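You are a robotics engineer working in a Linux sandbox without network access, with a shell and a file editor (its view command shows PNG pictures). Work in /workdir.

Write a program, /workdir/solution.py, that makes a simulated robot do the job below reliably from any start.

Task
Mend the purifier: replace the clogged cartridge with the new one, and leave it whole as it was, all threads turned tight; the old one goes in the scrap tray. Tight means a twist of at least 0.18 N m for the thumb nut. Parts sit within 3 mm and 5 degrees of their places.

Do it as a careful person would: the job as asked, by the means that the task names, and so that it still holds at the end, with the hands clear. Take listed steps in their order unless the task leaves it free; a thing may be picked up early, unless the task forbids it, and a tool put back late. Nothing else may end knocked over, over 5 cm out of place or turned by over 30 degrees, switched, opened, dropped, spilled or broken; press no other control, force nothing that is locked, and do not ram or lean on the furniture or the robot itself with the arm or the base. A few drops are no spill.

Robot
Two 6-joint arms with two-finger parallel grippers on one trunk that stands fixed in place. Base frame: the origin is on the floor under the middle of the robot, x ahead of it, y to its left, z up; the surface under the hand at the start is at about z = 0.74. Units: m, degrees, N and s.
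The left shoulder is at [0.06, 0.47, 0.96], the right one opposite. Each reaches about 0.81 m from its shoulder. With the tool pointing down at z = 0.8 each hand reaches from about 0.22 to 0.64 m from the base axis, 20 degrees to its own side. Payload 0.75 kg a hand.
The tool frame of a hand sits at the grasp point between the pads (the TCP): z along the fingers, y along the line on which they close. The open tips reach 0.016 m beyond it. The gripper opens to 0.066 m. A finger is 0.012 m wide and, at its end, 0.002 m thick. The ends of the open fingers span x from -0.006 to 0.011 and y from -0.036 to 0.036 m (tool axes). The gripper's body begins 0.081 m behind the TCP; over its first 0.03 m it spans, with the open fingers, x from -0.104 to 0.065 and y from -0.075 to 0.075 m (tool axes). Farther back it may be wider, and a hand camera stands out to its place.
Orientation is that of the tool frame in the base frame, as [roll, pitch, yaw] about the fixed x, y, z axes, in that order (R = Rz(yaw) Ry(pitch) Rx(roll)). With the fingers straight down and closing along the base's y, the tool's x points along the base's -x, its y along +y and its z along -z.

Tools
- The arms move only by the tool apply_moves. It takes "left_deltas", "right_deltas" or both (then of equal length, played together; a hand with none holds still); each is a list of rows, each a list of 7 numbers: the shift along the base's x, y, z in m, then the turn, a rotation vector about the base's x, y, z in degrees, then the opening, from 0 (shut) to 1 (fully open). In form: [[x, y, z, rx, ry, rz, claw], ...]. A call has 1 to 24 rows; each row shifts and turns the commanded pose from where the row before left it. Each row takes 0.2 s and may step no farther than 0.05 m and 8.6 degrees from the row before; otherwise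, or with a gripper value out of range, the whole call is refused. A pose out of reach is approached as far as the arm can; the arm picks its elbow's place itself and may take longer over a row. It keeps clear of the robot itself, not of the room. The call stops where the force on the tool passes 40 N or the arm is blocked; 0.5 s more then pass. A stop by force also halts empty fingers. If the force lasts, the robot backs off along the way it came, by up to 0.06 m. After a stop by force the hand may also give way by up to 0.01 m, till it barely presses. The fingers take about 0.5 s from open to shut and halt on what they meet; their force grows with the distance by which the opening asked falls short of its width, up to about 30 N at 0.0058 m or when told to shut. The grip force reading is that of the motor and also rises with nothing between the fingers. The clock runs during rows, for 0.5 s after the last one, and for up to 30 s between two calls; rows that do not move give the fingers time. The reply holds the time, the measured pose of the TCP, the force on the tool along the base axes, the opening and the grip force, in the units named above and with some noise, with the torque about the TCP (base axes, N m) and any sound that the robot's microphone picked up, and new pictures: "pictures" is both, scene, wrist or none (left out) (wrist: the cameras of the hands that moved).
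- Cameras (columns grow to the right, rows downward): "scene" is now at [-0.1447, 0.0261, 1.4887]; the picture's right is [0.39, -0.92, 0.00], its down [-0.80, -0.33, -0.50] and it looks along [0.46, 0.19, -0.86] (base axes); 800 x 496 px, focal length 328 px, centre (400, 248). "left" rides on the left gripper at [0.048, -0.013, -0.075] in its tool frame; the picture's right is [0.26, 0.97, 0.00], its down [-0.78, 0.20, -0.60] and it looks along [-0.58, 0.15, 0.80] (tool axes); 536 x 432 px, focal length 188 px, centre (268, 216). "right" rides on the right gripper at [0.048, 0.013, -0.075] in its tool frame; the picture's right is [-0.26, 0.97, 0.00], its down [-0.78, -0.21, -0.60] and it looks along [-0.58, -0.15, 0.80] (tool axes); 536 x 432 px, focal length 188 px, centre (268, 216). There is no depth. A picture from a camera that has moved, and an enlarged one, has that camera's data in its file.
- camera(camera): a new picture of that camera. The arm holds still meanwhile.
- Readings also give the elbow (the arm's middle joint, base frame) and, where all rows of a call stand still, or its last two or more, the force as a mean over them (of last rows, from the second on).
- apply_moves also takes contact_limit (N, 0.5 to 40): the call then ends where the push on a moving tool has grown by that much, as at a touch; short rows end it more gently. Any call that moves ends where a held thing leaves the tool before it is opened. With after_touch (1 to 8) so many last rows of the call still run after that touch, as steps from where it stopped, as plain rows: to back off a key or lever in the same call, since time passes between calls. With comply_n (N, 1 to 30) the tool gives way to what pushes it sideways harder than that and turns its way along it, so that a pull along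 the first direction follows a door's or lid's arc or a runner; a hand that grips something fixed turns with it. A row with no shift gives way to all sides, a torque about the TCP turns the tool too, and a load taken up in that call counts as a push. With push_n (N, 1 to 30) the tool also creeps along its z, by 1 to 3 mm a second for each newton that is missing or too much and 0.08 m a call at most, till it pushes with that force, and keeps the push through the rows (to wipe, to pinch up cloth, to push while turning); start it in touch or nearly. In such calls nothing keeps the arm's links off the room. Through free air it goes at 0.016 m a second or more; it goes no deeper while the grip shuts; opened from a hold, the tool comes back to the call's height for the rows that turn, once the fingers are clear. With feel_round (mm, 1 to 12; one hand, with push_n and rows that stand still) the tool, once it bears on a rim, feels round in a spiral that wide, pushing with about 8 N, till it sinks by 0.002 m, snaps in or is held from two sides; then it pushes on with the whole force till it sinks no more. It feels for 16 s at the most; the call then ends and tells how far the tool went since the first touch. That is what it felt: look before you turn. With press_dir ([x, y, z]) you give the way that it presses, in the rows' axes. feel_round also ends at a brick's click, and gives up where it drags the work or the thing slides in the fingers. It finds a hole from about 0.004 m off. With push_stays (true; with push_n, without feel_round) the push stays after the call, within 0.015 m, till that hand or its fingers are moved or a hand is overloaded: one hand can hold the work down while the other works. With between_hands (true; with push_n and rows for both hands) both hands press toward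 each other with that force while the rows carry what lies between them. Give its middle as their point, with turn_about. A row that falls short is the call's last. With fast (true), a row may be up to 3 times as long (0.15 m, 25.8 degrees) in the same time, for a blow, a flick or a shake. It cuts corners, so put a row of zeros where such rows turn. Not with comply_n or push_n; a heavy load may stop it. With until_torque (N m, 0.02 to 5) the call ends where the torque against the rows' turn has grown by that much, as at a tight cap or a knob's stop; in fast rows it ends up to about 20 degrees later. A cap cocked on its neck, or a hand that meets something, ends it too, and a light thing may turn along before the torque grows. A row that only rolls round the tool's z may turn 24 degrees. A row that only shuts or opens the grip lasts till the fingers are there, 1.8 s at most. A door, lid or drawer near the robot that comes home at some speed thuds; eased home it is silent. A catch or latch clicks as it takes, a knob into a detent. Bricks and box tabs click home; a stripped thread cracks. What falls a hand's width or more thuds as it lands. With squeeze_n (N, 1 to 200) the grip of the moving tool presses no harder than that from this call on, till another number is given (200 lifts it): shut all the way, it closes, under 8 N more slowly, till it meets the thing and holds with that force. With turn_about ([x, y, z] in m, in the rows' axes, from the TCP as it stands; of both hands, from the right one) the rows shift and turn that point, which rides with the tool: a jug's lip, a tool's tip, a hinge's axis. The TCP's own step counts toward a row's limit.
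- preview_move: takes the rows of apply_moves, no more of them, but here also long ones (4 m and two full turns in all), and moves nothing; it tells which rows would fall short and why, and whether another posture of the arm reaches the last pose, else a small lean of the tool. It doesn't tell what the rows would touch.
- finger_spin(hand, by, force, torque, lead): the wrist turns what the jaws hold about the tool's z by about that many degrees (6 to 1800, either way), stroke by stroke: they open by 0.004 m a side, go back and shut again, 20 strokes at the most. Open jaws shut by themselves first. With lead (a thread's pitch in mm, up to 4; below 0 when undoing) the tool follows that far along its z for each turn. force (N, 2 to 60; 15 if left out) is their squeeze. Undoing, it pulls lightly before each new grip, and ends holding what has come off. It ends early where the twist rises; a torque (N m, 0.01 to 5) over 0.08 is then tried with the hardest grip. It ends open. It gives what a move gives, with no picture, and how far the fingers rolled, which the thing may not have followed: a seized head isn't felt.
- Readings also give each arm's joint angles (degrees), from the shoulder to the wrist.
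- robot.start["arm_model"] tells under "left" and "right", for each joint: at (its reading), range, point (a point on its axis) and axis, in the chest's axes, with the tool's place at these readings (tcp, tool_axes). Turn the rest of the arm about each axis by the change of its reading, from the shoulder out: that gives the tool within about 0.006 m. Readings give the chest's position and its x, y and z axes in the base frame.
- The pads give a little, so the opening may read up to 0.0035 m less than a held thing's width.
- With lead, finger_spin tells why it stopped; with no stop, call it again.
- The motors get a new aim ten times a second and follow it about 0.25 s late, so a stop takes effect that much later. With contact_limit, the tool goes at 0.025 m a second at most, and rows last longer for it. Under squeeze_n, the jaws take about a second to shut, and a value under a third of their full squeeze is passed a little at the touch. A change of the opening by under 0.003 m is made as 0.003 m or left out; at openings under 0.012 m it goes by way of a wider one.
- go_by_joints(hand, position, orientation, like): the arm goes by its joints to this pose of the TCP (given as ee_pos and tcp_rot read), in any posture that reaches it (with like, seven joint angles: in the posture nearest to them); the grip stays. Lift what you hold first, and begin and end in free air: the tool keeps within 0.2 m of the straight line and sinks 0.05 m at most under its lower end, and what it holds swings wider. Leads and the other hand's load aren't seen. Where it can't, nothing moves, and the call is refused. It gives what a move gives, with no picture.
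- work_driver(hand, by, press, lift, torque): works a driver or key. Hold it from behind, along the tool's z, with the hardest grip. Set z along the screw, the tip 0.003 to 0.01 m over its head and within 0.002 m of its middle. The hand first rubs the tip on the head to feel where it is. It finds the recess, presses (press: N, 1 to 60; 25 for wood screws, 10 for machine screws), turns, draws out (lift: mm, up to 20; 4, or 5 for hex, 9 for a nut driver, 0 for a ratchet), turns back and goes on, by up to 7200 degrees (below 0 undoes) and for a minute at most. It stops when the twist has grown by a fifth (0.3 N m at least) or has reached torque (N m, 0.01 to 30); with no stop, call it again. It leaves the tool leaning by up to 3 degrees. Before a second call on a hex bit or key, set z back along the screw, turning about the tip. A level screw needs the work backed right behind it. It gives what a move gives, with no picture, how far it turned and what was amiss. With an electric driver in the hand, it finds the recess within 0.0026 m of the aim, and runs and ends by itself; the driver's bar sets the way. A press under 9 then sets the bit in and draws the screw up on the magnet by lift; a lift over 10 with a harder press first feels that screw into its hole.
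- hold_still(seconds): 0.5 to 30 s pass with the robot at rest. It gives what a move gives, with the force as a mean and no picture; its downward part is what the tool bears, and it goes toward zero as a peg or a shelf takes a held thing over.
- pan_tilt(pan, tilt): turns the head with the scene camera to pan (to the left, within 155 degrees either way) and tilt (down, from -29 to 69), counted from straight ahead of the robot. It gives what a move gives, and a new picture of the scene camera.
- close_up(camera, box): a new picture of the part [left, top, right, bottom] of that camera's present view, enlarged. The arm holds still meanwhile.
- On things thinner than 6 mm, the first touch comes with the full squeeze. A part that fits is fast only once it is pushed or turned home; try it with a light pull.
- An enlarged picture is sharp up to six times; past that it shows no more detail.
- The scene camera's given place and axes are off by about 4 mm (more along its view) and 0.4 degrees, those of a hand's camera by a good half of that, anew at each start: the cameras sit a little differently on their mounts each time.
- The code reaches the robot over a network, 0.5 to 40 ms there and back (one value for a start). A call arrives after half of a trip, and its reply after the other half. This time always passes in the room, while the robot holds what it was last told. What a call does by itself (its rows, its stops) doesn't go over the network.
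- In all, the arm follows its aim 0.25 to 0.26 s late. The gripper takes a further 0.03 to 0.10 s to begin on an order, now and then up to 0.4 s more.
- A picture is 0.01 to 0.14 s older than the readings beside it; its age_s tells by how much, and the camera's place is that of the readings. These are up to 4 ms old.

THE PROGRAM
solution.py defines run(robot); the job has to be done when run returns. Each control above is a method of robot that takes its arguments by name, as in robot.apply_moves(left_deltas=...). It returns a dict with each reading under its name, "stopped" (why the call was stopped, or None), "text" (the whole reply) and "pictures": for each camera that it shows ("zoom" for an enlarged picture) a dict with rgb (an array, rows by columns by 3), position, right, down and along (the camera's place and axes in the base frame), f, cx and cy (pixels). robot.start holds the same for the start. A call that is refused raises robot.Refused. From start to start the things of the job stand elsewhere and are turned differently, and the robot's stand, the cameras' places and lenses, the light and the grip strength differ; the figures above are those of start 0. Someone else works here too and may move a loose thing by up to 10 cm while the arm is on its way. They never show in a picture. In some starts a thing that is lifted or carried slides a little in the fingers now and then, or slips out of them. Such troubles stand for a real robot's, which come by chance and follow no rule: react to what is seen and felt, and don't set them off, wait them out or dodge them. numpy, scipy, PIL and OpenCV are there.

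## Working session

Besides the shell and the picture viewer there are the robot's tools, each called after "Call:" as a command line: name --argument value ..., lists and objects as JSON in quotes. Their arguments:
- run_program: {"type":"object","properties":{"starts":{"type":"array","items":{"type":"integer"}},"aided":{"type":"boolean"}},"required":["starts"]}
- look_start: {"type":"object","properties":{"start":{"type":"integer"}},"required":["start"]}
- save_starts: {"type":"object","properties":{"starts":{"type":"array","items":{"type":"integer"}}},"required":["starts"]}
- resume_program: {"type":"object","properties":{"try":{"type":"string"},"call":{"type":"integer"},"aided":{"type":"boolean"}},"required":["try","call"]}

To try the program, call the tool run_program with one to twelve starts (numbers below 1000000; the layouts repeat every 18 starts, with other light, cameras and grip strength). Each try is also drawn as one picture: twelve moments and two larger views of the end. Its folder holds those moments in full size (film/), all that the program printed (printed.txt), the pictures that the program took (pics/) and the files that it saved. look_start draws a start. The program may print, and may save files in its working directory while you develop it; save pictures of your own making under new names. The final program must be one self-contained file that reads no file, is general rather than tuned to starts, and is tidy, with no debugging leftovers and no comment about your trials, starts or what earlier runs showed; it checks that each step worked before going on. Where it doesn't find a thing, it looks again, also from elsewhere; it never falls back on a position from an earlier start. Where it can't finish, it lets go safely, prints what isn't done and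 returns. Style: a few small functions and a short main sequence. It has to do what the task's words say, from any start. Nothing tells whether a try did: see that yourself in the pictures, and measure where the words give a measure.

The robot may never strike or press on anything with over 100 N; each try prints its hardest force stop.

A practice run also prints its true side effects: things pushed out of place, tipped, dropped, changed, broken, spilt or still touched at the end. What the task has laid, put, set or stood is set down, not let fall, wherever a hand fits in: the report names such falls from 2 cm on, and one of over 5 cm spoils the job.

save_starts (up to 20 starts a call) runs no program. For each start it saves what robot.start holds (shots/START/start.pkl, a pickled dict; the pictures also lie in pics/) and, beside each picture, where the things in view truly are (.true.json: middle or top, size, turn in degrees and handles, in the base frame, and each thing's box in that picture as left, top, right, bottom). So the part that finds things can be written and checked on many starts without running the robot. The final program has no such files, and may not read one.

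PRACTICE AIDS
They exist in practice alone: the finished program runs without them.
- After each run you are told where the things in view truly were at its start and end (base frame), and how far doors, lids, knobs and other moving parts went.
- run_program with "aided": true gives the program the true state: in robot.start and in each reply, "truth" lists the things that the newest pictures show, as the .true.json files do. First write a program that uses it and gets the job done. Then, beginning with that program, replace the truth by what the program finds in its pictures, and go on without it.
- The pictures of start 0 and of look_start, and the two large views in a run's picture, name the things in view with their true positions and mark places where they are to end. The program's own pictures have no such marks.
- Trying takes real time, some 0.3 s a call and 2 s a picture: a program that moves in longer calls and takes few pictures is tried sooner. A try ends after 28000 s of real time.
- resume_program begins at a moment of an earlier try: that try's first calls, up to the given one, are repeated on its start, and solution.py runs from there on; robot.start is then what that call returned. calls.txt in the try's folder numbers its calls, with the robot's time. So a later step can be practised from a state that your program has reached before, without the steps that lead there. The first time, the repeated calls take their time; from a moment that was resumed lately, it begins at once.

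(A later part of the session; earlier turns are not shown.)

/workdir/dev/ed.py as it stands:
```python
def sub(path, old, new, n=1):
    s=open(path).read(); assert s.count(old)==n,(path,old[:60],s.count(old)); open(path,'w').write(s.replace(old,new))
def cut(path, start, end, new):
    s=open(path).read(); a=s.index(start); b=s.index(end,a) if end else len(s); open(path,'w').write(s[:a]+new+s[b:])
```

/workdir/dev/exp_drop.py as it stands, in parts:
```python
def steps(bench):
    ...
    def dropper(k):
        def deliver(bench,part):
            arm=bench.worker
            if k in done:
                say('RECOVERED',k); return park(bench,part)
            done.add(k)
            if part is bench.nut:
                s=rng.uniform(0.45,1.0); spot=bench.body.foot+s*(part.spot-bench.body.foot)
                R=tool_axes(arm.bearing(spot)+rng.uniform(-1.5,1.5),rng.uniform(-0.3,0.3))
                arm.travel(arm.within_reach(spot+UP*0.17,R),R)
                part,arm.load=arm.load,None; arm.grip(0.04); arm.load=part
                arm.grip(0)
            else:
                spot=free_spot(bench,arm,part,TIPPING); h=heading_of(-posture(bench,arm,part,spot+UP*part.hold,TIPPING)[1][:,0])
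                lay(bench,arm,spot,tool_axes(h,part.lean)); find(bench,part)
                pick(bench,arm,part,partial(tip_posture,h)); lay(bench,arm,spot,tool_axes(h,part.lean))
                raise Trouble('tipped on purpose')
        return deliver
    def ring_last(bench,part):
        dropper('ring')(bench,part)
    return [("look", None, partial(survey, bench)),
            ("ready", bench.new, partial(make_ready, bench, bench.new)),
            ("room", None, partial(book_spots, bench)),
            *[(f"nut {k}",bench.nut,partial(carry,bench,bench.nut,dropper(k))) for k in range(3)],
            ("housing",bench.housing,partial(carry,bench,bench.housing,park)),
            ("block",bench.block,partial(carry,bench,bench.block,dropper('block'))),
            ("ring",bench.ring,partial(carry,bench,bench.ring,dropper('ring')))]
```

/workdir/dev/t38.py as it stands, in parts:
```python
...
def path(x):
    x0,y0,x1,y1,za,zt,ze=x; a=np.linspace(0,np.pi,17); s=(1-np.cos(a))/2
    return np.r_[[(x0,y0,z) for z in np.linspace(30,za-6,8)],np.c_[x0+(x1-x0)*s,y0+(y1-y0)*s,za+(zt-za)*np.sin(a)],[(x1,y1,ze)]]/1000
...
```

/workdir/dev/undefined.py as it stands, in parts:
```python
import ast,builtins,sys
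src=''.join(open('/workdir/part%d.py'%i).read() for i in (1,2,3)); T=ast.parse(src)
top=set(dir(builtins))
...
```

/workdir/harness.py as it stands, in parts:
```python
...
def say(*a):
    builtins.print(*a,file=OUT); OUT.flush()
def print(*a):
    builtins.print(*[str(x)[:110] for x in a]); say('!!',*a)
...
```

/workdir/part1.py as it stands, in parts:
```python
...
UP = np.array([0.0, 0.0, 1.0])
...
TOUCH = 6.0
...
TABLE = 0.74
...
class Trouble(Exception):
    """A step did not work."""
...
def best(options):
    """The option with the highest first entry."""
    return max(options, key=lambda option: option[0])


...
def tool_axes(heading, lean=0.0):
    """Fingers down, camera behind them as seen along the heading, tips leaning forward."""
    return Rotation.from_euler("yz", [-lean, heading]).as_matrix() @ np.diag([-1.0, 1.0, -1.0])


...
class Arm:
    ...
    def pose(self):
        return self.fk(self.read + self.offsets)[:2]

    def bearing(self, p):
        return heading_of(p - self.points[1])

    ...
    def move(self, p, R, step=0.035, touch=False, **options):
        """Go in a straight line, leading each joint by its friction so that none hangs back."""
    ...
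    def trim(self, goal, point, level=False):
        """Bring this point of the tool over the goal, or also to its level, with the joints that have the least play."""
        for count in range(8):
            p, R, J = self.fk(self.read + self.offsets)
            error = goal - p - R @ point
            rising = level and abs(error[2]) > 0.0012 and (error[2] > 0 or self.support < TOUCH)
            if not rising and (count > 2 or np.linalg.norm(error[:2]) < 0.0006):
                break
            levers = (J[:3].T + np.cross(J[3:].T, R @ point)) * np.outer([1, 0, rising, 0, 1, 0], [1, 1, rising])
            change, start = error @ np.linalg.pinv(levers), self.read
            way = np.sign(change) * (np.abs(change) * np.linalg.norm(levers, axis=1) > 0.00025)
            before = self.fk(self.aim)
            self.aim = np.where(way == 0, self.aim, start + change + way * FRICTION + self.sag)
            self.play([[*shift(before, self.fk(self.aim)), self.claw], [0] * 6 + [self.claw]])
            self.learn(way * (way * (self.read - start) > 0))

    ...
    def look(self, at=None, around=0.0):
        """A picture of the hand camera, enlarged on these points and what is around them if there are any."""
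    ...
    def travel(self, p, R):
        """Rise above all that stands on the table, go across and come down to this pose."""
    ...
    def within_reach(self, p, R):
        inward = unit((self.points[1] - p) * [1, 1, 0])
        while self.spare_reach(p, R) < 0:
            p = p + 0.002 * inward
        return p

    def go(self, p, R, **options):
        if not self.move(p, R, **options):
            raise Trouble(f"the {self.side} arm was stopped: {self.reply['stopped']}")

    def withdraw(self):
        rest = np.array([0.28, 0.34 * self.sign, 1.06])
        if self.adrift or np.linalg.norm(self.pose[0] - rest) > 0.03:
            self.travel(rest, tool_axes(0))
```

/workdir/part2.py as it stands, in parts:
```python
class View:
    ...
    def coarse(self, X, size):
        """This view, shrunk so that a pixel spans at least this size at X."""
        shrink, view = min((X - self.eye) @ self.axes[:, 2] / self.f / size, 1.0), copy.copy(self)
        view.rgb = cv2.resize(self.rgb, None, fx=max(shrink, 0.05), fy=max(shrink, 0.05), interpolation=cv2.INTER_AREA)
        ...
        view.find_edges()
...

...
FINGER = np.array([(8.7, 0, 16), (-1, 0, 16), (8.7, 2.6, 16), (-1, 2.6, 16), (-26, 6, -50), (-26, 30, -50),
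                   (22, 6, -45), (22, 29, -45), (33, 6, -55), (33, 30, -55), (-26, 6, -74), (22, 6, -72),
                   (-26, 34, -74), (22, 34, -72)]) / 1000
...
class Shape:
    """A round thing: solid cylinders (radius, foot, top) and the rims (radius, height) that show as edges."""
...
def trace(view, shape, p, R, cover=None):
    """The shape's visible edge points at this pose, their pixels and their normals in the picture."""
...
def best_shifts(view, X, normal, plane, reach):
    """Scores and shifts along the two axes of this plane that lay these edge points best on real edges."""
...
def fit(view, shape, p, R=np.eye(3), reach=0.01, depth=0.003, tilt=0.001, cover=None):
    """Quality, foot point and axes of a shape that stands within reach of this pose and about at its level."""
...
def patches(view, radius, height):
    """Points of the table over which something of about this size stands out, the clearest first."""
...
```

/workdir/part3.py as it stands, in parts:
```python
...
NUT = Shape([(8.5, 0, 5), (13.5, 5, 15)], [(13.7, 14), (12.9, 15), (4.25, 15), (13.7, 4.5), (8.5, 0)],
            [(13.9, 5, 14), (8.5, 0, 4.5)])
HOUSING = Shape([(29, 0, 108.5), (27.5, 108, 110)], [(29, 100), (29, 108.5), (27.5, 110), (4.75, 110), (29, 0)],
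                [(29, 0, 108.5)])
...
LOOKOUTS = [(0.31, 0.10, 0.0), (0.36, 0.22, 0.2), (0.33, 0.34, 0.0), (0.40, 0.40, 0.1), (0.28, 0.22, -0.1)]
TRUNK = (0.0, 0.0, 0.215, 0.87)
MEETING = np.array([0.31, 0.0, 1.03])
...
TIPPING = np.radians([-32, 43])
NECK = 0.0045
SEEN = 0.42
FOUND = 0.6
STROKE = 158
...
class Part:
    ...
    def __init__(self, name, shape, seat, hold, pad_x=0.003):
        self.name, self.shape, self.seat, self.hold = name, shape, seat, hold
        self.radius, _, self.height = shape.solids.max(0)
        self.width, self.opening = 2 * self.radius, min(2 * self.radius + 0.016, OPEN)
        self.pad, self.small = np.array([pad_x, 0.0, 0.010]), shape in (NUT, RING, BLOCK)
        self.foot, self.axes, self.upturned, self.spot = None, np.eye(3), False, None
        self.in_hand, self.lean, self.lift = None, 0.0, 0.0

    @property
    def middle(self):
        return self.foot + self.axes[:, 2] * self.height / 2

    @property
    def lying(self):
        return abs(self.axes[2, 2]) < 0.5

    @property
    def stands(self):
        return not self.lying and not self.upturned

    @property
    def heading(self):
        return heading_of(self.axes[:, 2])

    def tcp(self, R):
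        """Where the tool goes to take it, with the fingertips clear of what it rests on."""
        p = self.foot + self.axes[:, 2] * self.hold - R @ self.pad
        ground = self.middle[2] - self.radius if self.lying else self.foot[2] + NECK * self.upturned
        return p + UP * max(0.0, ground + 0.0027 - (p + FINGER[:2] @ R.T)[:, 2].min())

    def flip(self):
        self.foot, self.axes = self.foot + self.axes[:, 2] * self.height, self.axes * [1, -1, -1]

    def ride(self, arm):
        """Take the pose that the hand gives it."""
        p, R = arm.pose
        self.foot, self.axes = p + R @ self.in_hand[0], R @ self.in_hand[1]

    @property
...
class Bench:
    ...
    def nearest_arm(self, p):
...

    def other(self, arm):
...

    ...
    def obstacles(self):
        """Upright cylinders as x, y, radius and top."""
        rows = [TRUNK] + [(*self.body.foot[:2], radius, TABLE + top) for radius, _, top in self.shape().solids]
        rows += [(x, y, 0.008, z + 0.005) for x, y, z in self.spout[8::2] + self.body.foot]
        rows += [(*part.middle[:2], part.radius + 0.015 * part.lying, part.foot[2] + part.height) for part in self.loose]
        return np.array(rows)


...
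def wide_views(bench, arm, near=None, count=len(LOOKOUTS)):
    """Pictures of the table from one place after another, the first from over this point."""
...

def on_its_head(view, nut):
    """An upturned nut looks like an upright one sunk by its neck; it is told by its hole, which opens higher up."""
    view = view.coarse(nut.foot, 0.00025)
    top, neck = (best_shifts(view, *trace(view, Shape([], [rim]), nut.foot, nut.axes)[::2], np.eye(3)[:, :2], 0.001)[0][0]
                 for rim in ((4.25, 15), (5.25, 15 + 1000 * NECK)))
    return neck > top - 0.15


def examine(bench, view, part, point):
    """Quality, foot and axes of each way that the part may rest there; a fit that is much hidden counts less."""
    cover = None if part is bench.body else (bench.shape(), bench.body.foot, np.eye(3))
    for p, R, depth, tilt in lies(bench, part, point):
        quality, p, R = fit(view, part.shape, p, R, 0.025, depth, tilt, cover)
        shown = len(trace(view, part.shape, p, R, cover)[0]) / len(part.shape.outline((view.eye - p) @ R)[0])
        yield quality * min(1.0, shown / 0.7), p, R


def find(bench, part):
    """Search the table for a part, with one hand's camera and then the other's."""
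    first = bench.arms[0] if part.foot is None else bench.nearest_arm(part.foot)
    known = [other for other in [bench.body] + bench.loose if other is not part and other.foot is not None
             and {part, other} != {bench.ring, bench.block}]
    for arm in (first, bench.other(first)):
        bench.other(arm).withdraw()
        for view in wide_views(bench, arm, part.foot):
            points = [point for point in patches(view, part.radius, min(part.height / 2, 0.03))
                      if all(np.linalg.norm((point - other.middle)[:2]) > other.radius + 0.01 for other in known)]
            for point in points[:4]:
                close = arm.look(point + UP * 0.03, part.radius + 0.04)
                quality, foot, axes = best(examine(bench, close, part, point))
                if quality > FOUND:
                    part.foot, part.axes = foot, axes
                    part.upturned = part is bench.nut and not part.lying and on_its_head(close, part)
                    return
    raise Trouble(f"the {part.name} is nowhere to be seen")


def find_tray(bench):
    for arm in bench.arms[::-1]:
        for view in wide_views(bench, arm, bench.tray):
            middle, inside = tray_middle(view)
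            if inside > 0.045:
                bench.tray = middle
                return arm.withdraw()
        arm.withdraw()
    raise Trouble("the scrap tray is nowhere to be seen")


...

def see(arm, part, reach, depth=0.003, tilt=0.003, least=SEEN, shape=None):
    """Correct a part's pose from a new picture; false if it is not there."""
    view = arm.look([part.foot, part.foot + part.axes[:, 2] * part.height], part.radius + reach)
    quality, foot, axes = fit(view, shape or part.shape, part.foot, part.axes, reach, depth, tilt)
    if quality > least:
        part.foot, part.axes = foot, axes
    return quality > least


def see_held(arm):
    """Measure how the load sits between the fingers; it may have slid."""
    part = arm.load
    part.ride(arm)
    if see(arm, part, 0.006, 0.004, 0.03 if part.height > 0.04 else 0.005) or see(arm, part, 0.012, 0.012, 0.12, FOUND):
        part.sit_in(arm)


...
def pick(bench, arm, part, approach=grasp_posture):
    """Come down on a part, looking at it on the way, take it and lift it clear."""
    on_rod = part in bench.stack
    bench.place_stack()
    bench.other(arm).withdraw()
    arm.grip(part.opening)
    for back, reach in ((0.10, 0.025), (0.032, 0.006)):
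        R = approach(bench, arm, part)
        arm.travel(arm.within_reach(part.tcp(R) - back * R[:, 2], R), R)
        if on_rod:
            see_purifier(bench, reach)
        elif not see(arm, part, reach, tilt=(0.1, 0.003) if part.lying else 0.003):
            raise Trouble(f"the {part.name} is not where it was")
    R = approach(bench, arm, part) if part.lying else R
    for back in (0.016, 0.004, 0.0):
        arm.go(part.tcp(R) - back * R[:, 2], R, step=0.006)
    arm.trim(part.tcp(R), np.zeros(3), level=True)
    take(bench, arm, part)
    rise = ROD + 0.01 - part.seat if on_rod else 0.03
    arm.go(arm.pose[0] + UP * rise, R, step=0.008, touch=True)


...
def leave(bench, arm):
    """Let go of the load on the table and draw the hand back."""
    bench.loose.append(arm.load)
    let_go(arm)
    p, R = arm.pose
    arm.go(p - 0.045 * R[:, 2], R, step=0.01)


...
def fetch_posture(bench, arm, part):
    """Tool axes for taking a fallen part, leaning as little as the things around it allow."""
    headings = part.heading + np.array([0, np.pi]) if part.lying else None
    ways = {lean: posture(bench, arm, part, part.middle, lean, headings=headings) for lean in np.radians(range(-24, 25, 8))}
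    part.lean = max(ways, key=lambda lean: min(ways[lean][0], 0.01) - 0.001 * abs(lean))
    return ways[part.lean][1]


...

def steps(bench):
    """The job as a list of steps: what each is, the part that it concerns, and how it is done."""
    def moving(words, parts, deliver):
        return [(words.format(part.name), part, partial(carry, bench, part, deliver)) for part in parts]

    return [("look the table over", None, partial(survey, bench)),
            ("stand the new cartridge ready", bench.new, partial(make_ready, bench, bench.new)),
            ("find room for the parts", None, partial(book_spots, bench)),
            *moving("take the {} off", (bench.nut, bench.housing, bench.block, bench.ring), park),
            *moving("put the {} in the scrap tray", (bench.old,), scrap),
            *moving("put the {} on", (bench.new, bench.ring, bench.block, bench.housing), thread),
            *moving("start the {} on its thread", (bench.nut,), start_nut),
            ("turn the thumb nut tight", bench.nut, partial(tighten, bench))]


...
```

```bash
cd /workdir; cat > dev/e23.py <<'E'
from ed import *
P1,P2,P3=('/workdir/part%d.py'%i for i in (1,2,3))
sub(P1,"""            rising = level and abs""","""            if np.linalg.norm(error * [1, 1, level]) > 0.025:
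                raise Trouble(f"the {self.side} arm does not get to its place")
            rising = level and abs""")
sub(P3,"""HOUSING = Shape(""","""NECK = 0.0045
UPTURNED_NUT = Shape([(13.5, 5, 15)], [(13.7, 14), (12.9, 15), (5.25, 15 + 1000 * NECK), (13.7, 4.5)], [(13.9, 5, 14)])
HOUSING = Shape(""")
sub(P3,"NECK = 0.0045\nSEEN","SEEN")
sub(P3,"TRUNK = (0.0, 0.0, 0.215, 0.87)","TRUNK = [(0.0, 0.0, 0.215, 0.87), (-2.0, 0.0, 2.19, 0.81)]")
sub(P3,"rows = [TRUNK] + [","rows = TRUNK + [")
cut(P3,"    def tcp(self, R):","    def flip(",'''    @property
    def ground(self):
        """The level of what it rests on."""
        return self.middle[2] - self.radius if self.lying else self.foot[2] + NECK * self.upturned

    def tcp(self, R):
        """Where the tool goes to take it, with the fingertips clear of the ground."""
        p = self.foot + self.axes[:, 2] * self.hold - R @ self.pad
        return p + UP * max(0.0, self.ground + 0.0027 - (p + FINGER[:2] @ R.T)[:, 2].min())

''')
cut(P3,"def on_its_head(","def examine(",'''def on_its_head(view, nut):
    """An upturned nut looks like an upright one sunk by its neck; it is told by its hole, which opens higher up."""
    view = view.coarse(nut.foot, 0.00025)
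    holes = [trace(view, Shape([], 1000 * shape.rims[2]), nut.foot, nut.axes) for shape in (NUT, UPTURNED_NUT)]
    top, neck = (best_shifts(view, X, normal, np.eye(3)[:, :2], 0.001)[0][0] for X, _, normal in holes)
    return neck > top - 0.15


''')
cut(P3,"def find(bench, part):","def find_tray(",'''def sightings(bench, part):
    """Search the table with one hand's camera and then the other's: each view and pose that look like the part."""
    last = part.foot
    first = bench.arms[0] if last is None else bench.nearest_arm(last)
    known = [other for other in [bench.body] + bench.loose if other is not part and other.foot is not None
             and {part, other} != {bench.ring, bench.block}]

    def vacant(point, gap):
        return all(np.linalg.norm((point - other.middle)[:2]) > other.radius + gap for other in known)

    for arm in (first, bench.other(first)):
        bench.other(arm).withdraw()
        for view in wide_views(bench, arm, last):
            points = [point for point in patches(view, part.radius, min(part.height / 2, 0.03)) if vacant(point, 0.01)]
            for point, close in [(point, arm.look(point + UP * 0.03, part.radius + 0.04)) for point in points[:4]]:
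                quality, foot, axes = best(examine(bench, close, part, point))
                if quality > FOUND - 0.05 * part.small and vacant(foot + axes[:, 2] * part.height / 2, 0.0):
                    yield close, foot, axes


def find(bench, part):
    """Take the first sighting of a part; one of a small part has to stand a second look from nearer by."""
    last = part.foot, part.axes
    for view, part.foot, part.axes in sightings(bench, part):
        if not part.small:
            return
        part.upturned = part is bench.nut and not part.lying and on_its_head(view, part)
        part.foot = part.foot + UP * max(0.0, TABLE - part.ground)
        R = tool_axes(view.arm.bearing(part.foot))
        view.arm.travel(view.arm.within_reach(np.r_[part.foot[:2], TABLE + 0.19] + 0.02 * R[:, 0], R), R)
        if see(view.arm, part, 0.008):
            return
    part.foot, part.axes = last
    raise Trouble(f"the {part.name} is nowhere to be seen")


''')
cut(P3,"def see(arm, part","def see_held(",'''def see(arm, part, reach, depth=0.003, tilt=0.003, least=SEEN, shape=None):
    """Correct a part's pose from a new picture; false if it is not there."""
    view = arm.look([part.foot, part.foot + part.axes[:, 2] * part.height], part.radius + reach)
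    shape = shape or (UPTURNED_NUT if part.upturned else part.shape)
    quality, foot, axes = fit(view, shape, part.foot, part.axes, reach, depth, tilt)
    if quality > least:
        part.foot, part.axes = foot, axes
    return quality > least


''')
sub(P3,"arm.travel(arm.within_reach(part.tcp(R) - back * R[:, 2], R), R)","arm.travel(arm.within_reach(part.tcp(R) + UP * above, R), R)")
sub(P3,"for back, reach in ((0.10, 0.025), (0.032, 0.006)):","for above, reach in ((0.10, 0.025), (0.032, 0.006)):")
sub(P3,"""    for back in (0.016, 0.004, 0.0):
        arm.go(part.tcp(R) - back * R[:, 2], R, step=0.006)
    arm.trim(part.tcp(R), np.zeros(3), level=True)
""","""    for above in (0.016, 0.004, 0.0):
        arm.go(part.tcp(R) + UP * above, R, step=0.006)
    arm.trim(part.tcp(R), np.zeros(3), level=True)
    if arm.support > TOUCH and part.small and not on_rod:
        arm.move(arm.pose[0] + UP * 0.0015, R, touch=True)
""")
sub(P3,"""    p, R = arm.pose
    arm.go(p - 0.045 * R[:, 2], R, step=0.01)
""","""    arm.go(arm.pose[0] + UP * 0.045, arm.pose[1], step=0.01)
""")
sub(P3,"and draw the hand back.","and lift the hand from it.")
sub(P3,"""    return ways[part.lean][1]
""","""    if ways[part.lean][0] < -0.02:
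        raise Trouble(f"no hand fits in where the {part.name} lies")
    return ways[part.lean][1]
""")
E
cd dev; python e23.py; cd ..; python dev/undefined.py; cd dev; ls /tmp/bench_* | wc -l; timeout 560 python tipspots.py $(cat /tmp/l18.txt) | sed -E 's/\[\[.*//' | cut -c1-170
```

```text
unused set() lines 1414 long []
15
021_start162 0 left body [0.51 0.2 ] lean 0.0 [('carbo', [0.27, 0.33], 25), ('housi', [0.26, 0.2], 25), ('thumb', [0.31, 0.42], 25)]
    thumb [0.3  0.41] m 21 room 70 h -89 off -75 
    centr [0.54 0.44] m 19 room 50 h -79 off -75 
021_start163 1 left body [0.35 0.04] lean 0.0 [('carbo', [0.29, 0.19], 24), ('housi', [0.51, 0.26], 25), ('thumb', [0.5, 0.17], 25)]
    thumb [0.49 0.28] m 21 room 50 h -99 off -75 
    centr [0.35 0.27] m 5 room 36 h -110 off -75 
020_start146 2 right body [ 0.38 -0.02] lean 6.0 [('carbo', [0.31, -0.51], 25), ('housi', [0.41, -0.42], 25), ('thumb', [0.29, -0.28], 25)]
    thumb [ 0.35 -0.55] m 21 room 55 h 60 off 75 
    centr [ 0.5  -0.54] m 21 room 65 h 66 off 75 
020_start147 3 left body [0.34 0.03] lean 0.0 [('carbo', [0.25, 0.27], 23), ('housi', [0.47, 0.27], 25), ('thumb', [0.48, 0.18], 25)]
    thumb [0.46 0.28] m 21 room 57 h -100 off -75 
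    centr [0.59 0.27] m 4 room 70 h 69 off 90 
021_start148 4 left body [0.48 0.08] lean 12.0 [('carbo', [0.32, 0.17], 25), ('housi', [0.32, 0.04], 25), ('thumb', [0.31, 0.25], 25)]
    thumb [0.37 0.15] m 21 room 55 h -121 off -75 
    centr [0.5  0.32] m 21 room 54 h -94 off -75 
020_start149 5 left body [0.36 0.12] lean 0.0 [('carbo', [0.29, 0.36], 25), ('housi', [0.26, 0.23], 25), ('thumb', [0.5, 0.23], 25)]
    thumb [0.3  0.38] m 21 room 50 h -96 off -75 
    centr [0.55 0.29] m 13 room 53 h -110 off -90 
021_start150 6 right body [ 0.42 -0.04] lean 12.0 [('carbo', [0.32, -0.25], 25), ('housi', [0.29, -0.12], 25), ('thumb', [0.3, -0.55], 25)]
    thumb [ 0.3  -0.53] m 21 room 57 h -89 off -75 
    centr [ 0.38 -0.55] m 21 room 55 h -89 off -75 
019_start133 7 left body [0.4  0.08] lean 0.0 [('carbo', [0.29, 0.32], 25), ('housi', [0.3, 0.19], 25), ('thumb', [0.37, 0.32], 25)]
    thumb [0.32 0.33] m 21 room 50 h -103 off -75 
    centr [0.56 0.33] m 8 room 45 h -91 off -75 
021_start152 8 left body [0.43 0.1 ] lean 0.0 [('carbo', [0.27, 0.22], 25), ('housi', [0.3, 0.09], 25), ('thumb', [0.49, 0.32], 25)]
    thumb [0.49 0.33] m 21 room 50 h -93 off -75 
    centr [0.56 0.34] m 13 room 45 h -90 off -75 
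020_start117 9 right body [ 0.44 -0.13] lean 0.0 [('carbo', [0.31, -0.51], 25), ('housi', [0.3, -0.29], 25), ('thumb', [0.38, -0.55], 25)]
    thumb [ 0.35 -0.55] m 21 room 55 h 60 off 75 
    centr [ 0.46 -0.52] m 21 room 56 h -82 off -75 
021_start154 10 left body [0.48 0.13] lean 0.0 [('carbo', [0.26, 0.31], 25), ('housi', [0.26, 0.18], 25), ('thumb', [0.47, 0.38], 25)]
    thumb [0.5  0.38] m 21 room 55 h -87 off -75 
    centr [0.54 0.39] m 16 room 50 h -84 off -75 
021_start173 11 left body [0.36 0.03] lean 0.0 [('carbo', [0.26, 0.31], 25), ('housi', [0.26, 0.18], 25), ('thumb', [0.5, 0.33], 25)]
    thumb [0.51 0.26] m 21 room 76 h -100 off -75 
    centr [0.49 0.24] m 18 room 69 h 62 off 90 
021_start156 12 left body [0.36 0.02] lean 0.0 [('carbo', [0.29, 0.36], 25), ('housi', [0.25, 0.23], 25), ('thumb', [0.49, 0.38], 25)]
    thumb [0.3  0.38] m 19 room 50 h 69 off 90 
    centr [0.5  0.22] m 21 room 67 h -105 off -75 
021_start157 13 left body [0.31 0.01] lean 0.0 [('carbo', [0.26, 0.31], 25), ('housi', [0.26, 0.18], 25), ('thumb', [0.34, 0.32], 25)]
    thumb [0.52 0.32] m 20 room 50 h -93 off -75 
    centr [0.52 0.31] m 19 room 60 h -94 off -75 
021_start158 14 left body [0.35 0.08] lean 0.0 [('carbo', [0.29, 0.32], 25), ('housi', [0.36, 0.21], 24), ('thumb', [0.37, 0.33], 25)]
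    thumb [0.32 0.33] m 21 room 55 h -103 off -75 
    centr [0.58 0.25] m 6 room 40 h 67 off 90 
021_start159 ERR AssertionError((14, 'close_up', 'go_by_joints'))
021_start160 ERR AssertionError((13, 'close_up', 'go_by_joints'))
020_start143 ERR AssertionError((13, 'close_up', 'go_by_joints'))
```

```bash
cd /workdir; python - <<'E'
import sys; sys.path.insert(0,'dev')
from ed import *
sub('dev/exp_drop.py',"def steps(bench):","def print(*a): say('!!',*a)\ndef steps(bench):")
sub('dev/exp_drop.py',"for k in range(3)]","for k in range(4)]")
sub('dev/exp_drop.py',"spot=bench.body.foot+s*(part.spot-bench.body.foot)","spot=bench.body.foot+s*(part.spot-bench.body.foot); spot[0]=max(spot[0],0.33)")
E
cat part1.py part2.py part3.py harness.py dev/exp_drop.py > solution.py
```

```text
(no output)
```

Call:
run_program --starts '[180,182,184,185,187,189,190,192]' --aided true

```text
start 180: the program ran to its end; ended at 830 s after 822 calls; force stops 0; side effects: filter nut on the floor; filter nut was dropped, not set down; picture: runs/024_start180/film.png
truly, at the start (base frame, m): purifier base middle [0.506, 0.182, 0.811], turned -75.0 degrees; centring ring middle [0.504, 0.189, 0.766], turned -75.0 degrees; centring ring middle [0.504, 0.189, 0.834], turned -75.0 degrees; carbon block middle [0.504, 0.189, 0.849], turned -75.0 degrees; clear housing middle [0.504, 0.189, 0.812], turned -75.0 degrees; housing lid middle [0.504, 0.189, 0.864], turned -75.0 degrees; new cartridge middle [0.442, 0.328, 0.78], turned 44.0 degrees; thumb nut middle [0.504, 0.189, 0.879], turned -75.0 degrees; clogged cartridge middle [0.504, 0.189, 0.8], turned -75.0 degrees; filter scrap top [0.411, -0.176, 0.744], turned -96.0 degrees; scrap tray middle [0.411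, -0.176, 0.755], turned -96.0 degrees; parts board middle [0.41, 0.337, 0.752], turned -91.0 degrees; leaflet middle [0.608, -0.157, 0.873], turned -90.0 degrees
truly, at the end (base frame, m): purifier base middle [0.505, 0.181, 0.811], turned -76.0 degrees; centring ring middle [0.504, 0.188, 0.766], turned -76.0 degrees; centring ring middle [0.504, 0.188, 0.834], turned -76.0 degrees; carbon block middle [0.504, 0.188, 0.849], turned -76.0 degrees; clear housing middle [0.504, 0.189, 0.812], turned -76.0 degrees; housing lid middle [0.504, 0.189, 0.864], turned -76.0 degrees; new cartridge middle [0.442, 0.328, 0.78], turned 44.0 degrees; clogged cartridge middle [0.504, 0.188, 0.8], turned -76.0 degrees; filter scrap top [0.411, -0.176, 0.744], turned -96.0 degrees; parts board middle [0.41, 0.337, 0.752], turned -91.0 degrees; scrap tray middle [0.411, -0.176, 0.755], turned -96.0 degrees

start 182: the program ran to its end; ended at 891 s after 849 calls; force stops 0; side effects: filter nut on the floor; filter nut was dropped, not set down; picture: runs/024_start182/film.png
truly, at the start (base frame, m): purifier base middle [0.378, -0.032, 0.811], turned -63.0 degrees; centring ring middle [0.375, -0.025, 0.766], turned -63.0 degrees; centring ring middle [0.375, -0.025, 0.834], turned -63.0 degrees; carbon block middle [0.375, -0.025, 0.849], turned -63.0 degrees; clear housing middle [0.375, -0.025, 0.812], turned -63.0 degrees; housing lid middle [0.375, -0.025, 0.864], turned -63.0 degrees; new cartridge middle [0.476, 0.297, 0.78], turned 63.0 degrees; thumb nut middle [0.375, -0.025, 0.879], turned -63.0 degrees; clogged cartridge middle [0.375, -0.025, 0.8], turned -63.0 degrees; filter scrap top [0.415, -0.267, 0.744], turned -92.0 degrees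; scrap tray middle [0.415, -0.267, 0.755], turned -92.0 degrees; leaflet middle [0.661, -0.204, 0.873], turned -83.0 degrees; parts board middle [0.501, 0.253, 0.752], turned -122.0 degrees
truly, at the end (base frame, m): purifier base middle [0.378, -0.032, 0.811], turned -63.0 degrees; centring ring middle [0.375, -0.025, 0.766], turned -63.0 degrees; centring ring middle [0.375, -0.025, 0.834], turned -63.0 degrees; carbon block middle [0.375, -0.025, 0.849], turned -63.0 degrees; clear housing middle [0.376, -0.025, 0.812], turned -64.0 degrees; housing lid middle [0.375, -0.025, 0.864], turned -63.0 degrees; new cartridge middle [0.297, -0.388, 0.77], turned 25.0 degrees; clogged cartridge middle [0.375, -0.025, 0.8], turned -63.0 degrees; filter scrap top [0.453, -0.264, 0.744], turned -70.0 degrees; scrap tray middle [0.453, -0.264, 0.755], turned -70.0 degrees; parts board middle [0.501, 0.253, 0.752], turned -122.0 degrees

start 184: the program ran to its end; ended at 1300 s after 1087 calls; force stops 0; side effects: filter nut was dropped, not set down; picture: runs/024_start184/film.png
truly, at the start (base frame, m): purifier base middle [0.479, 0.078, 0.811], turned -138.0 degrees; centring ring middle [0.485, 0.083, 0.766], turned -138.0 degrees; centring ring middle [0.485, 0.083, 0.834], turned -138.0 degrees; carbon block middle [0.485, 0.083, 0.849], turned -138.0 degrees; clear housing middle [0.485, 0.083, 0.812], turned -138.0 degrees; housing lid middle [0.485, 0.083, 0.864], turned -138.0 degrees; new cartridge middle [0.512, 0.219, 0.759], turned 82.0 degrees; thumb nut middle [0.485, 0.083, 0.879], turned -138.0 degrees; clogged cartridge middle [0.485, 0.083, 0.8], turned -138.0 degrees; filter scrap top [0.375, -0.314, 0.744],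 turned -70.0 degrees; parts board middle [0.408, 0.25, 0.752], turned -90.0 degrees; scrap tray middle [0.375, -0.314, 0.755], turned -70.0 degrees; leaflet middle [0.625, -0.253, 0.873], turned -82.0 degrees
truly, at the end (base frame, m): purifier base middle [0.479, 0.079, 0.811], turned -137.0 degrees; centring ring middle [0.484, 0.084, 0.766], turned -137.0 degrees; centring ring middle [0.319, 0.191, 0.766], turned -155.0 degrees; carbon block middle [0.32, 0.193, 0.751], turned -176.0 degrees; clear housing middle [0.311, 0.063, 0.79], turned -153.0 degrees; housing lid middle [0.312, 0.063, 0.842], turned -152.0 degrees; new cartridge middle [0.248, 0.303, 0.77], turned -86.0 degrees; thumb nut middle [0.338, 0.323, 0.747], turned 163.0 degrees; clogged cartridge middle [0.484, 0.084, 0.8], turned -137.0 degrees; filter scrap top [0.375, -0.314, 0.744], turned -70.0 degrees; scrap tray middle [0.375, -0.314, 0.755], turned -70.0 degrees; parts board middle [0.416, 0.241, 0.752], turned -91.0 degrees; leaflet middle [0.625, -0.253, 0.873], turned -82.0 degrees

start 185: the program ran to its end; ended at 1343 s after 1123 calls; force stops 0; side effects: filter nut was dropped, not set down; picture: runs/024_start185/film.png
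truly, at the start (base frame, m): purifier base middle [0.358, 0.121, 0.811], turned -131.0 degrees; centring ring middle [0.363, 0.127, 0.834], turned -131.0 degrees; carbon block middle [0.363, 0.127, 0.849], turned -131.0 degrees; clear housing middle [0.363, 0.127, 0.812], turned -131.0 degrees; housing lid middle [0.363, 0.127, 0.864], turned -131.0 degrees; new cartridge middle [0.459, 0.324, 0.78], turned 142.0 degrees; thumb nut middle [0.363, 0.127, 0.879], turned -131.0 degrees; clogged cartridge middle [0.363, 0.127, 0.8], turned -131.0 degrees; filter scrap top [0.375, -0.232, 0.744], turned -96.0 degrees; parts board middle [0.408, 0.291, 0.752], turned -104.0 degrees; scrap tray middle [0.375, -0.232, 0.755], turned -96.0 degrees; leaflet middle [0.591, -0.189, 0.873], turned -86.0 degrees
truly, at the end (base frame, m): purifier base middle [0.358, 0.121, 0.811], turned -131.0 degrees; centring ring middle [0.363, 0.127, 0.766], turned -131.0 degrees; centring ring middle [0.293, 0.365, 0.766], turned 89.0 degrees; carbon block middle [0.291, 0.364, 0.751], turned -34.0 degrees; clear housing middle [0.25, 0.231, 0.79], turned -120.0 degrees; housing lid middle [0.25, 0.231, 0.842], turned -120.0 degrees; new cartridge middle [0.456, 0.326, 0.78], turned 147.0 degrees; thumb nut middle [0.503, 0.235, 0.747], turned -4.0 degrees; clogged cartridge middle [0.363, 0.127, 0.8], turned -131.0 degrees; filter scrap top [0.375, -0.232, 0.744], turned -96.0 degrees; parts board middle [0.406, 0.292, 0.752], turned -103.0 degrees; scrap tray middle [0.375, -0.232, 0.755], turned -96.0 degrees; leaflet middle [0.591, -0.189, 0.873], turned -86.0 degrees

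start 187: the program ran to its end; ended at 901 s after 776 calls; force stops 0; side effects: filter nut was dropped, not set down; picture: runs/024_start187/film.png
truly, at the start (base frame, m): purifier base middle [0.398, 0.077, 0.811], turned -118.0 degrees; centring ring middle [0.401, 0.084, 0.766], turned -118.0 degrees; centring ring middle [0.401, 0.084, 0.834], turned -118.0 degrees; carbon block middle [0.401, 0.084, 0.849], turned -118.0 degrees; clear housing middle [0.401, 0.084, 0.812], turned -118.0 degrees; housing lid middle [0.401, 0.084, 0.864], turned -118.0 degrees; new cartridge middle [0.453, 0.271, 0.78], turned 61.0 degrees; thumb nut middle [0.401, 0.084, 0.879], turned -118.0 degrees; clogged cartridge middle [0.401, 0.084, 0.8], turned -118.0 degrees; filter scrap top [0.459, -0.314, 0.744], turned -91.0 degrees; parts board middle [0.485, 0.251, 0.752], turned -79.0 degrees; scrap tray middle [0.459, -0.314, 0.755], turned -91.0 degrees; leaflet middle [0.646, -0.208, 0.873], turned -92.0 degrees
truly, at the end (base frame, m): purifier base middle [0.398, 0.077, 0.811], turned -118.0 degrees; centring ring middle [0.401, 0.083, 0.766], turned -118.0 degrees; centring ring middle [0.288, 0.324, 0.766], turned -154.0 degrees; carbon block middle [0.287, 0.324, 0.751], turned -146.0 degrees; clear housing middle [0.296, 0.195, 0.79], turned -104.0 degrees; housing lid middle [0.296, 0.194, 0.842], turned -104.0 degrees; new cartridge middle [0.457, 0.272, 0.78], turned 60.0 degrees; thumb nut middle [0.365, 0.322, 0.747], turned -93.0 degrees; clogged cartridge middle [0.401, 0.083, 0.8], turned -118.0 degrees; filter scrap top [0.459, -0.314, 0.744], turned -91.0 degrees; scrap tray middle [0.459, -0.314, 0.755], turned -91.0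 degrees; parts board middle [0.49, 0.251, 0.752], turned -80.0 degrees

start 189: the program ran to its end; ended at 813 s after 848 calls; force stops 0; side effects: filter nut on the floor; picture: runs/024_start189/film.png
truly, at the start (base frame, m): purifier base middle [0.426, -0.132, 0.811], turned -139.0 degrees; centring ring middle [0.432, -0.127, 0.766], turned -139.0 degrees; centring ring middle [0.432, -0.127, 0.834], turned -139.0 degrees; carbon block middle [0.432, -0.127, 0.849], turned -139.0 degrees; clear housing middle [0.432, -0.127, 0.812], turned -139.0 degrees; housing lid middle [0.432, -0.127, 0.864], turned -139.0 degrees; new cartridge middle [0.428, 0.143, 0.78], turned -37.0 degrees; thumb nut middle [0.432, -0.127, 0.879], turned -139.0 degrees; clogged cartridge middle [0.432, -0.127, 0.8], turned -139.0 degrees; filter scrap top [0.443, -0.374, 0.744], turned -98.0 degrees; parts board middle [0.477, 0.137, 0.752], turned -110.0 degrees; scrap tray middle [0.443, -0.374, 0.755], turned -98.0 degrees; leaflet middle [0.659, -0.264, 0.873], turned -94.0 degrees
truly, at the end (base frame, m): purifier base middle [0.426, -0.132, 0.811], turned -138.0 degrees; centring ring middle [0.432, -0.127, 0.766], turned -138.0 degrees; centring ring middle [0.432, -0.127, 0.834], turned -138.0 degrees; carbon block middle [0.432, -0.127, 0.849], turned -138.0 degrees; clear housing middle [0.432, -0.128, 0.812], turned -138.0 degrees; housing lid middle [0.432, -0.127, 0.864], turned -138.0 degrees; new cartridge middle [0.273, -0.394, 0.77], turned 106.0 degrees; thumb nut middle [0.065, -0.239, 0.007], turned 92.0 degrees; clogged cartridge middle [0.432, -0.127, 0.8], turned -138.0 degrees; filter scrap top [0.455, -0.381, 0.744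], turned -106.0 degrees; scrap tray middle [0.455, -0.381, 0.755], turned -106.0 degrees; parts board middle [0.477, 0.137, 0.752], turned -110.0 degrees

start 190: the program ran to its end; ended at 1267 s after 1093 calls; force stops 1, the hardest at 48 N; side effects: filter nut was dropped, not set down; picture: runs/024_start190/film.png
truly, at the start (base frame, m): purifier base middle [0.474, 0.122, 0.811], turned -113.0 degrees; centring ring middle [0.477, 0.129, 0.766], turned -113.0 degrees; centring ring middle [0.477, 0.129, 0.834], turned -113.0 degrees; carbon block middle [0.477, 0.129, 0.849], turned -113.0 degrees; clear housing middle [0.477, 0.129, 0.812], turned -113.0 degrees; housing lid middle [0.477, 0.129, 0.864], turned -113.0 degrees; new cartridge middle [0.386, 0.312, 0.78], turned -8.0 degrees; thumb nut middle [0.477, 0.129, 0.879], turned -113.0 degrees; clogged cartridge middle [0.477, 0.129, 0.8], turned -113.0 degrees; filter scrap top [0.328, -0.251, 0.744], turned -75.0 degrees; parts board middle [0.364, 0.284, 0.752], turned -89.0 degrees; leaflet middle [0.56, -0.196, 0.873], turned -93.0 degrees; scrap tray middle [0.328, -0.251, 0.755], turned -75.0 degrees
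truly, at the end (base frame, m): purifier base middle [0.474, 0.121, 0.811], turned -113.0 degrees; centring ring middle [0.477, 0.128, 0.766], turned -113.0 degrees; centring ring middle [0.263, 0.31, 0.744], turned 115.0 degrees; carbon block middle [0.216, 0.352, 0.751], turned -158.0 degrees; clear housing middle [0.263, 0.176, 0.79], turned -131.0 degrees; housing lid middle [0.263, 0.175, 0.842], turned -132.0 degrees; new cartridge middle [0.386, 0.312, 0.78], turned -8.0 degrees; thumb nut middle [0.481, 0.371, 0.747], turned -87.0 degrees; clogged cartridge middle [0.477, 0.128, 0.8], turned -113.0 degrees; filter scrap top [0.328, -0.251, 0.744], turned -75.0 degrees; scrap tray middle [0.328, -0.251, 0.755], turned -75.0 degrees; parts board middle [0.364, 0.284, 0.752], turned -89.0 degrees; leaflet middle [0.56, -0.196, 0.873], turned -93.0 degrees

start 192: the program ran to its end; ended at 761 s after 642 calls; force stops 0; side effects: filter nut was dropped, not set down; picture: runs/024_start192/film.png
truly, at the start (base frame, m): purifier base middle [0.363, 0.015, 0.811], turned -75.0 degrees; centring ring middle [0.361, 0.022, 0.766], turned -75.0 degrees; centring ring middle [0.361, 0.022, 0.834], turned -75.0 degrees; carbon block middle [0.361, 0.022, 0.849], turned -75.0 degrees; clear housing middle [0.361, 0.022, 0.812], turned -75.0 degrees; housing lid middle [0.361, 0.022, 0.864], turned -75.0 degrees; new cartridge middle [0.394, 0.259, 0.78], turned -158.0 degrees; thumb nut middle [0.361, 0.022, 0.879], turned -75.0 degrees; clogged cartridge middle [0.361, 0.022, 0.8], turned -75.0 degrees; filter scrap top [0.344, -0.234, 0.744], turned -124.0 degrees; scrap tray middle [0.344, -0.234, 0.755], turned -124.0 degrees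; parts board middle [0.412, 0.3, 0.752], turned -95.0 degrees; leaflet middle [0.619, -0.182, 0.873], turned -81.0 degrees
truly, at the end (base frame, m): purifier base middle [0.363, 0.015, 0.811], turned -76.0 degrees; centring ring middle [0.361, 0.022, 0.766], turned -76.0 degrees; centring ring middle [0.293, 0.358, 0.766], turned -171.0 degrees; carbon block middle [0.291, 0.359, 0.751], turned -161.0 degrees; clear housing middle [0.26, 0.232, 0.79], turned -100.0 degrees; housing lid middle [0.261, 0.232, 0.842], turned -100.0 degrees; new cartridge middle [0.393, 0.259, 0.78], turned -158.0 degrees; thumb nut middle [0.501, 0.376, 0.747], turned -31.0 degrees; clogged cartridge middle [0.361, 0.022, 0.8], turned -76.0 degrees; filter scrap top [0.344, -0.234, 0.744], turned -124.0 degrees; scrap tray middle [0.344, -0.234, 0.755], turned -124.0 degrees; parts board middle [0.411, 0.3, 0.752], turned -95.0 degrees; leaflet middle [0.619, -0.182, 0.873], turned -81.0 degrees
```

```bash
cd /workdir; cat > dev/brief.py <<'E'
import sys,re
for run in sys.argv[1:]:
    out=[]; L=open(f'/workdir/runs/{run}/out.txt').read().split('\n')
    for i,l in enumerate(L):
        if l.startswith('< find'):
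            n=[float(x) for x in re.findall(r'-?\d+\.?\d*(?:e-?\d+)?',l.replace('float64',''))]
            q=re.search(r'q=(\S+)',L[i-1])
            out.append(f"{'L' if abs(n[5])<.5 else 'U' if 'True' in l else 'S'}({n[0]*1000:.0f},{n[1]*1000:.0f},{n[2]*1000-740:.0f} q{q and q.group(1)}"+(f" t{n[-1]:.0f} d{((n[0]-n[-5])**2+(n[1]-n[-4])**2)**.5*1000:.0f})" if len(n)>10 else ')'))
        elif l.startswith('> lay'): out.append('lay')
        elif l.startswith('RECOV'): out.append('OK\n  ')
        elif l.startswith('!!') or 'Traceback' in l: out.append(f'[{i}:'+l[11:70].replace('the thumb nut','nut').replace(' out of the fingers','')+']')
    print(run,' '.join(out[2:]))
E
python dev/brief.py $(ls runs | grep ^024)
```

```text
024_start180 [293:nut slipped] U(331,116,-6 q0.64 t180 d8) lay [347:nut slipped] S(380,148,-2 q0.69 t0 d9) OK
   [444:nut slipped] U(314,194,-4 q0.69 t180 d6) lay U(298,413,-2 q0.61 t179 d5) lay L(306,410,10 q0.55 t90 d10) lay [662:nut slipped] [996:nut is nowhere to be seen] L(554,-40,14 q0.58 t90 d434) [1248:no hand fits in where nut lies] [1582:nut is nowhere to be seen] [1954:nut is nowhere to be seen] [2302:nut is nowhere to be seen] [2303:: nut 1; nut 2; nut 3; housing; block; ring]
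024_start182 [372:nut slipped] U(459,-186,-7 q0.58 t180 d3) [426:the fingers missed nut] U(485,-161,-4 q0.57 t180 d3) lay U(349,-553,-6 q0.59 t179 d4) lay S(336,-576,-2 q0.54 t0 d4) OK
   [666:nut slipped] [958:nut is nowhere to be seen] [1222:nut is nowhere to be seen] L(307,-419,16 q0.63 t0 d387) [1417:nut is not where it was] L(299,-435,15 q0.69 t0 d402) [1586:nut is not where it was] L(294,-413,13 q0.79 t0 d379) [1780:nut is not where it was] L(294,-414,13 q0.77 t0 d381) [1987:nut is not where it was] [1988:: nut 1; nut 2; nut 3; housing; block; ring]
024_start184 [355:nut slipped] S(350,303,-0 q0.53 t20 d1) OK
   [456:nut slipped] U(403,254,1 q0.62 t180 d5) lay U(480,331,-6 q0.59 t180 d5) [557:nut is not where it was] U(515,254,-5 q0.61 t180 d5) lay U(369,150,-6 q0.62 t179 d4) lay S(396,175,-1 q0.69 t0 d3) OK
   [794:nut slipped] S(386,248,3 q0.61 t0 d5) OK
   [882:nut slipped] U(244,222,-7 q0.61 t180 d3) lay U(479,330,-6 q0.58 t180 d6) lay S(485,359,-2 q0.63 t0 d6) OK
   lay S(500,319,-0 q0.89 t0 d5) lay [1274:tipped on purpose] L(512,311,18 q0.93 t90 d15) lay L(317,237,19 q0.90 t90 d11) lay S(333,242,-1 q0.91 t0 d3) OK
   lay S(489,329,0 q0.91 t0 d4) lay [1573:tipped on purpose] S(484,312,0 q0.92 t0 d4) OK
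  
024_start185 [297:nut slipped] U(546,94,-5 q0.60 t180 d4) lay U(300,382,-5 q0.60 t180 d2) lay L(302,401,14 q0.63 t90 d6) [474:nut is not where it was] L(302,401,16 q0.63 t90 d6) lay L(539,278,12 q0.53 t90 d11) lay S(542,283,-1 q0.61 t0 d3) OK
   [712:nut slipped] S(503,375,-2 q0.64 t0 d3) OK
   [814:nut slipped] U(297,223,-6 q0.64 t180 d1) lay U(331,384,-6 q0.60 t180 d2) lay L(350,353,13 q0.52 t90 d10) lay S(330,382,-2 q0.64 t0 d2) OK
   [1166:nut slipped] S(288,214,-3 q0.62 t0 d3) OK
   lay S(551,290,-1 q0.87 t0 d4) lay [1443:tipped on purpose] L(540,294,18 q0.82 t90 d15) lay L(334,381,18 q0.87 t90 d13) lay S(342,388,-2 q0.87 t0 d2) OK
   lay S(550,289,0 q0.90 t0 d4) lay [1758:tipped on purpose] S(542,272,1 q0.90 t0 d4) OK
  
024_start187 [290:nut slipped] S(397,302,-1 q0.68 t0 d5) OK
   [389:nut slipped] S(377,258,-2 q0.68 t0 d6) OK
   [486:nut slipped] S(428,197,-0 q0.68 t0 d5) OK
   [611:nut slipped] S(383,216,-1 q0.70 t0 d5) OK
   lay S(569,328,-0 q0.89 t0 d3) lay [842:tipped on purpose] L(569,326,19 q0.92 t90 d12) lay L(303,333,20 q0.91 t90 d11) lay S(301,354,0 q0.92 t0 d5) OK
   lay S(570,340,1 q0.92 t0 d3) lay [1147:tipped on purpose] S(578,319,0 q0.92 t0 d4) OK
  
024_start189 [322:nut slipped] S(494,-348,1 q0.67 t0 d230) [362:the fingers missed nut] S(488,-375,-0 q0.64 t0 d255) OK
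   [450:nut slipped] U(592,-150,14 q0.62 t180 d534) [709:nut is not where it was] [1025:nut is nowhere to be seen] [1325:nut is nowhere to be seen] [1637:nut is nowhere to be seen] [1929:nut is nowhere to be seen] [2229:nut is nowhere to be seen] [2230:: nut 1; nut 2; nut 3; housing; block; ring]
024_start190 [262:nut slipped] U(639,320,-5 q0.57 t180 d2) lay U(510,380,-4 q0.61 t180 d1) lay S(512,407,0 q0.62 t0 d1) OK
   [543:nut slipped] S(477,319,0 q0.65 t0 d0) OK
   [642:nut slipped] L(409,363,13 q0.56 t180 d331) [833:nut is not where it was] U(614,100,-5 q0.65 t180 d2) lay U(512,378,-6 q0.62 t180 d2) lay L(512,400,15 q0.62 t90 d6) lay S(514,383,-1 q0.63 t0 d1) OK
   [1142:nut slipped] U(437,220,-5 q0.66 t180 d1) lay U(320,382,-5 q0.64 t180 d1) lay L(305,369,13 q0.56 t90 d6) lay S(318,379,-1 q0.65 t0 d1) OK
   lay S(291,361,-1 q0.91 t0 d1) [1539:the left arm was stopped: stopped in row 4 (left hand): the] S(291,361,-0 q0.91 t0 d1) OK
   lay S(281,381,0 q0.92 t0 d1) lay [1719:tipped on purpose] S(282,367,1 q0.93 t0 d1) OK
  
024_start192 [256:nut slipped] S(457,260,6 q0.60 t0 d3) OK
   [358:nut slipped] S(476,170,-1 q0.61 t0 d3) OK
   [456:nut slipped] S(485,336,0 q0.64 t0 d4) OK
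   [552:nut slipped] S(494,390,0 q0.63 t0 d4) OK
   lay S(503,218,-1 q0.90 t0 d3) [747:the carbon block is not where it was] S(527,297,-1 q0.90 t0 d4) OK
   lay S(512,229,0 q0.92 t0 d3) lay [921:tipped on purpose] S(510,213,0 q0.92 t0 d3) OK
  
```

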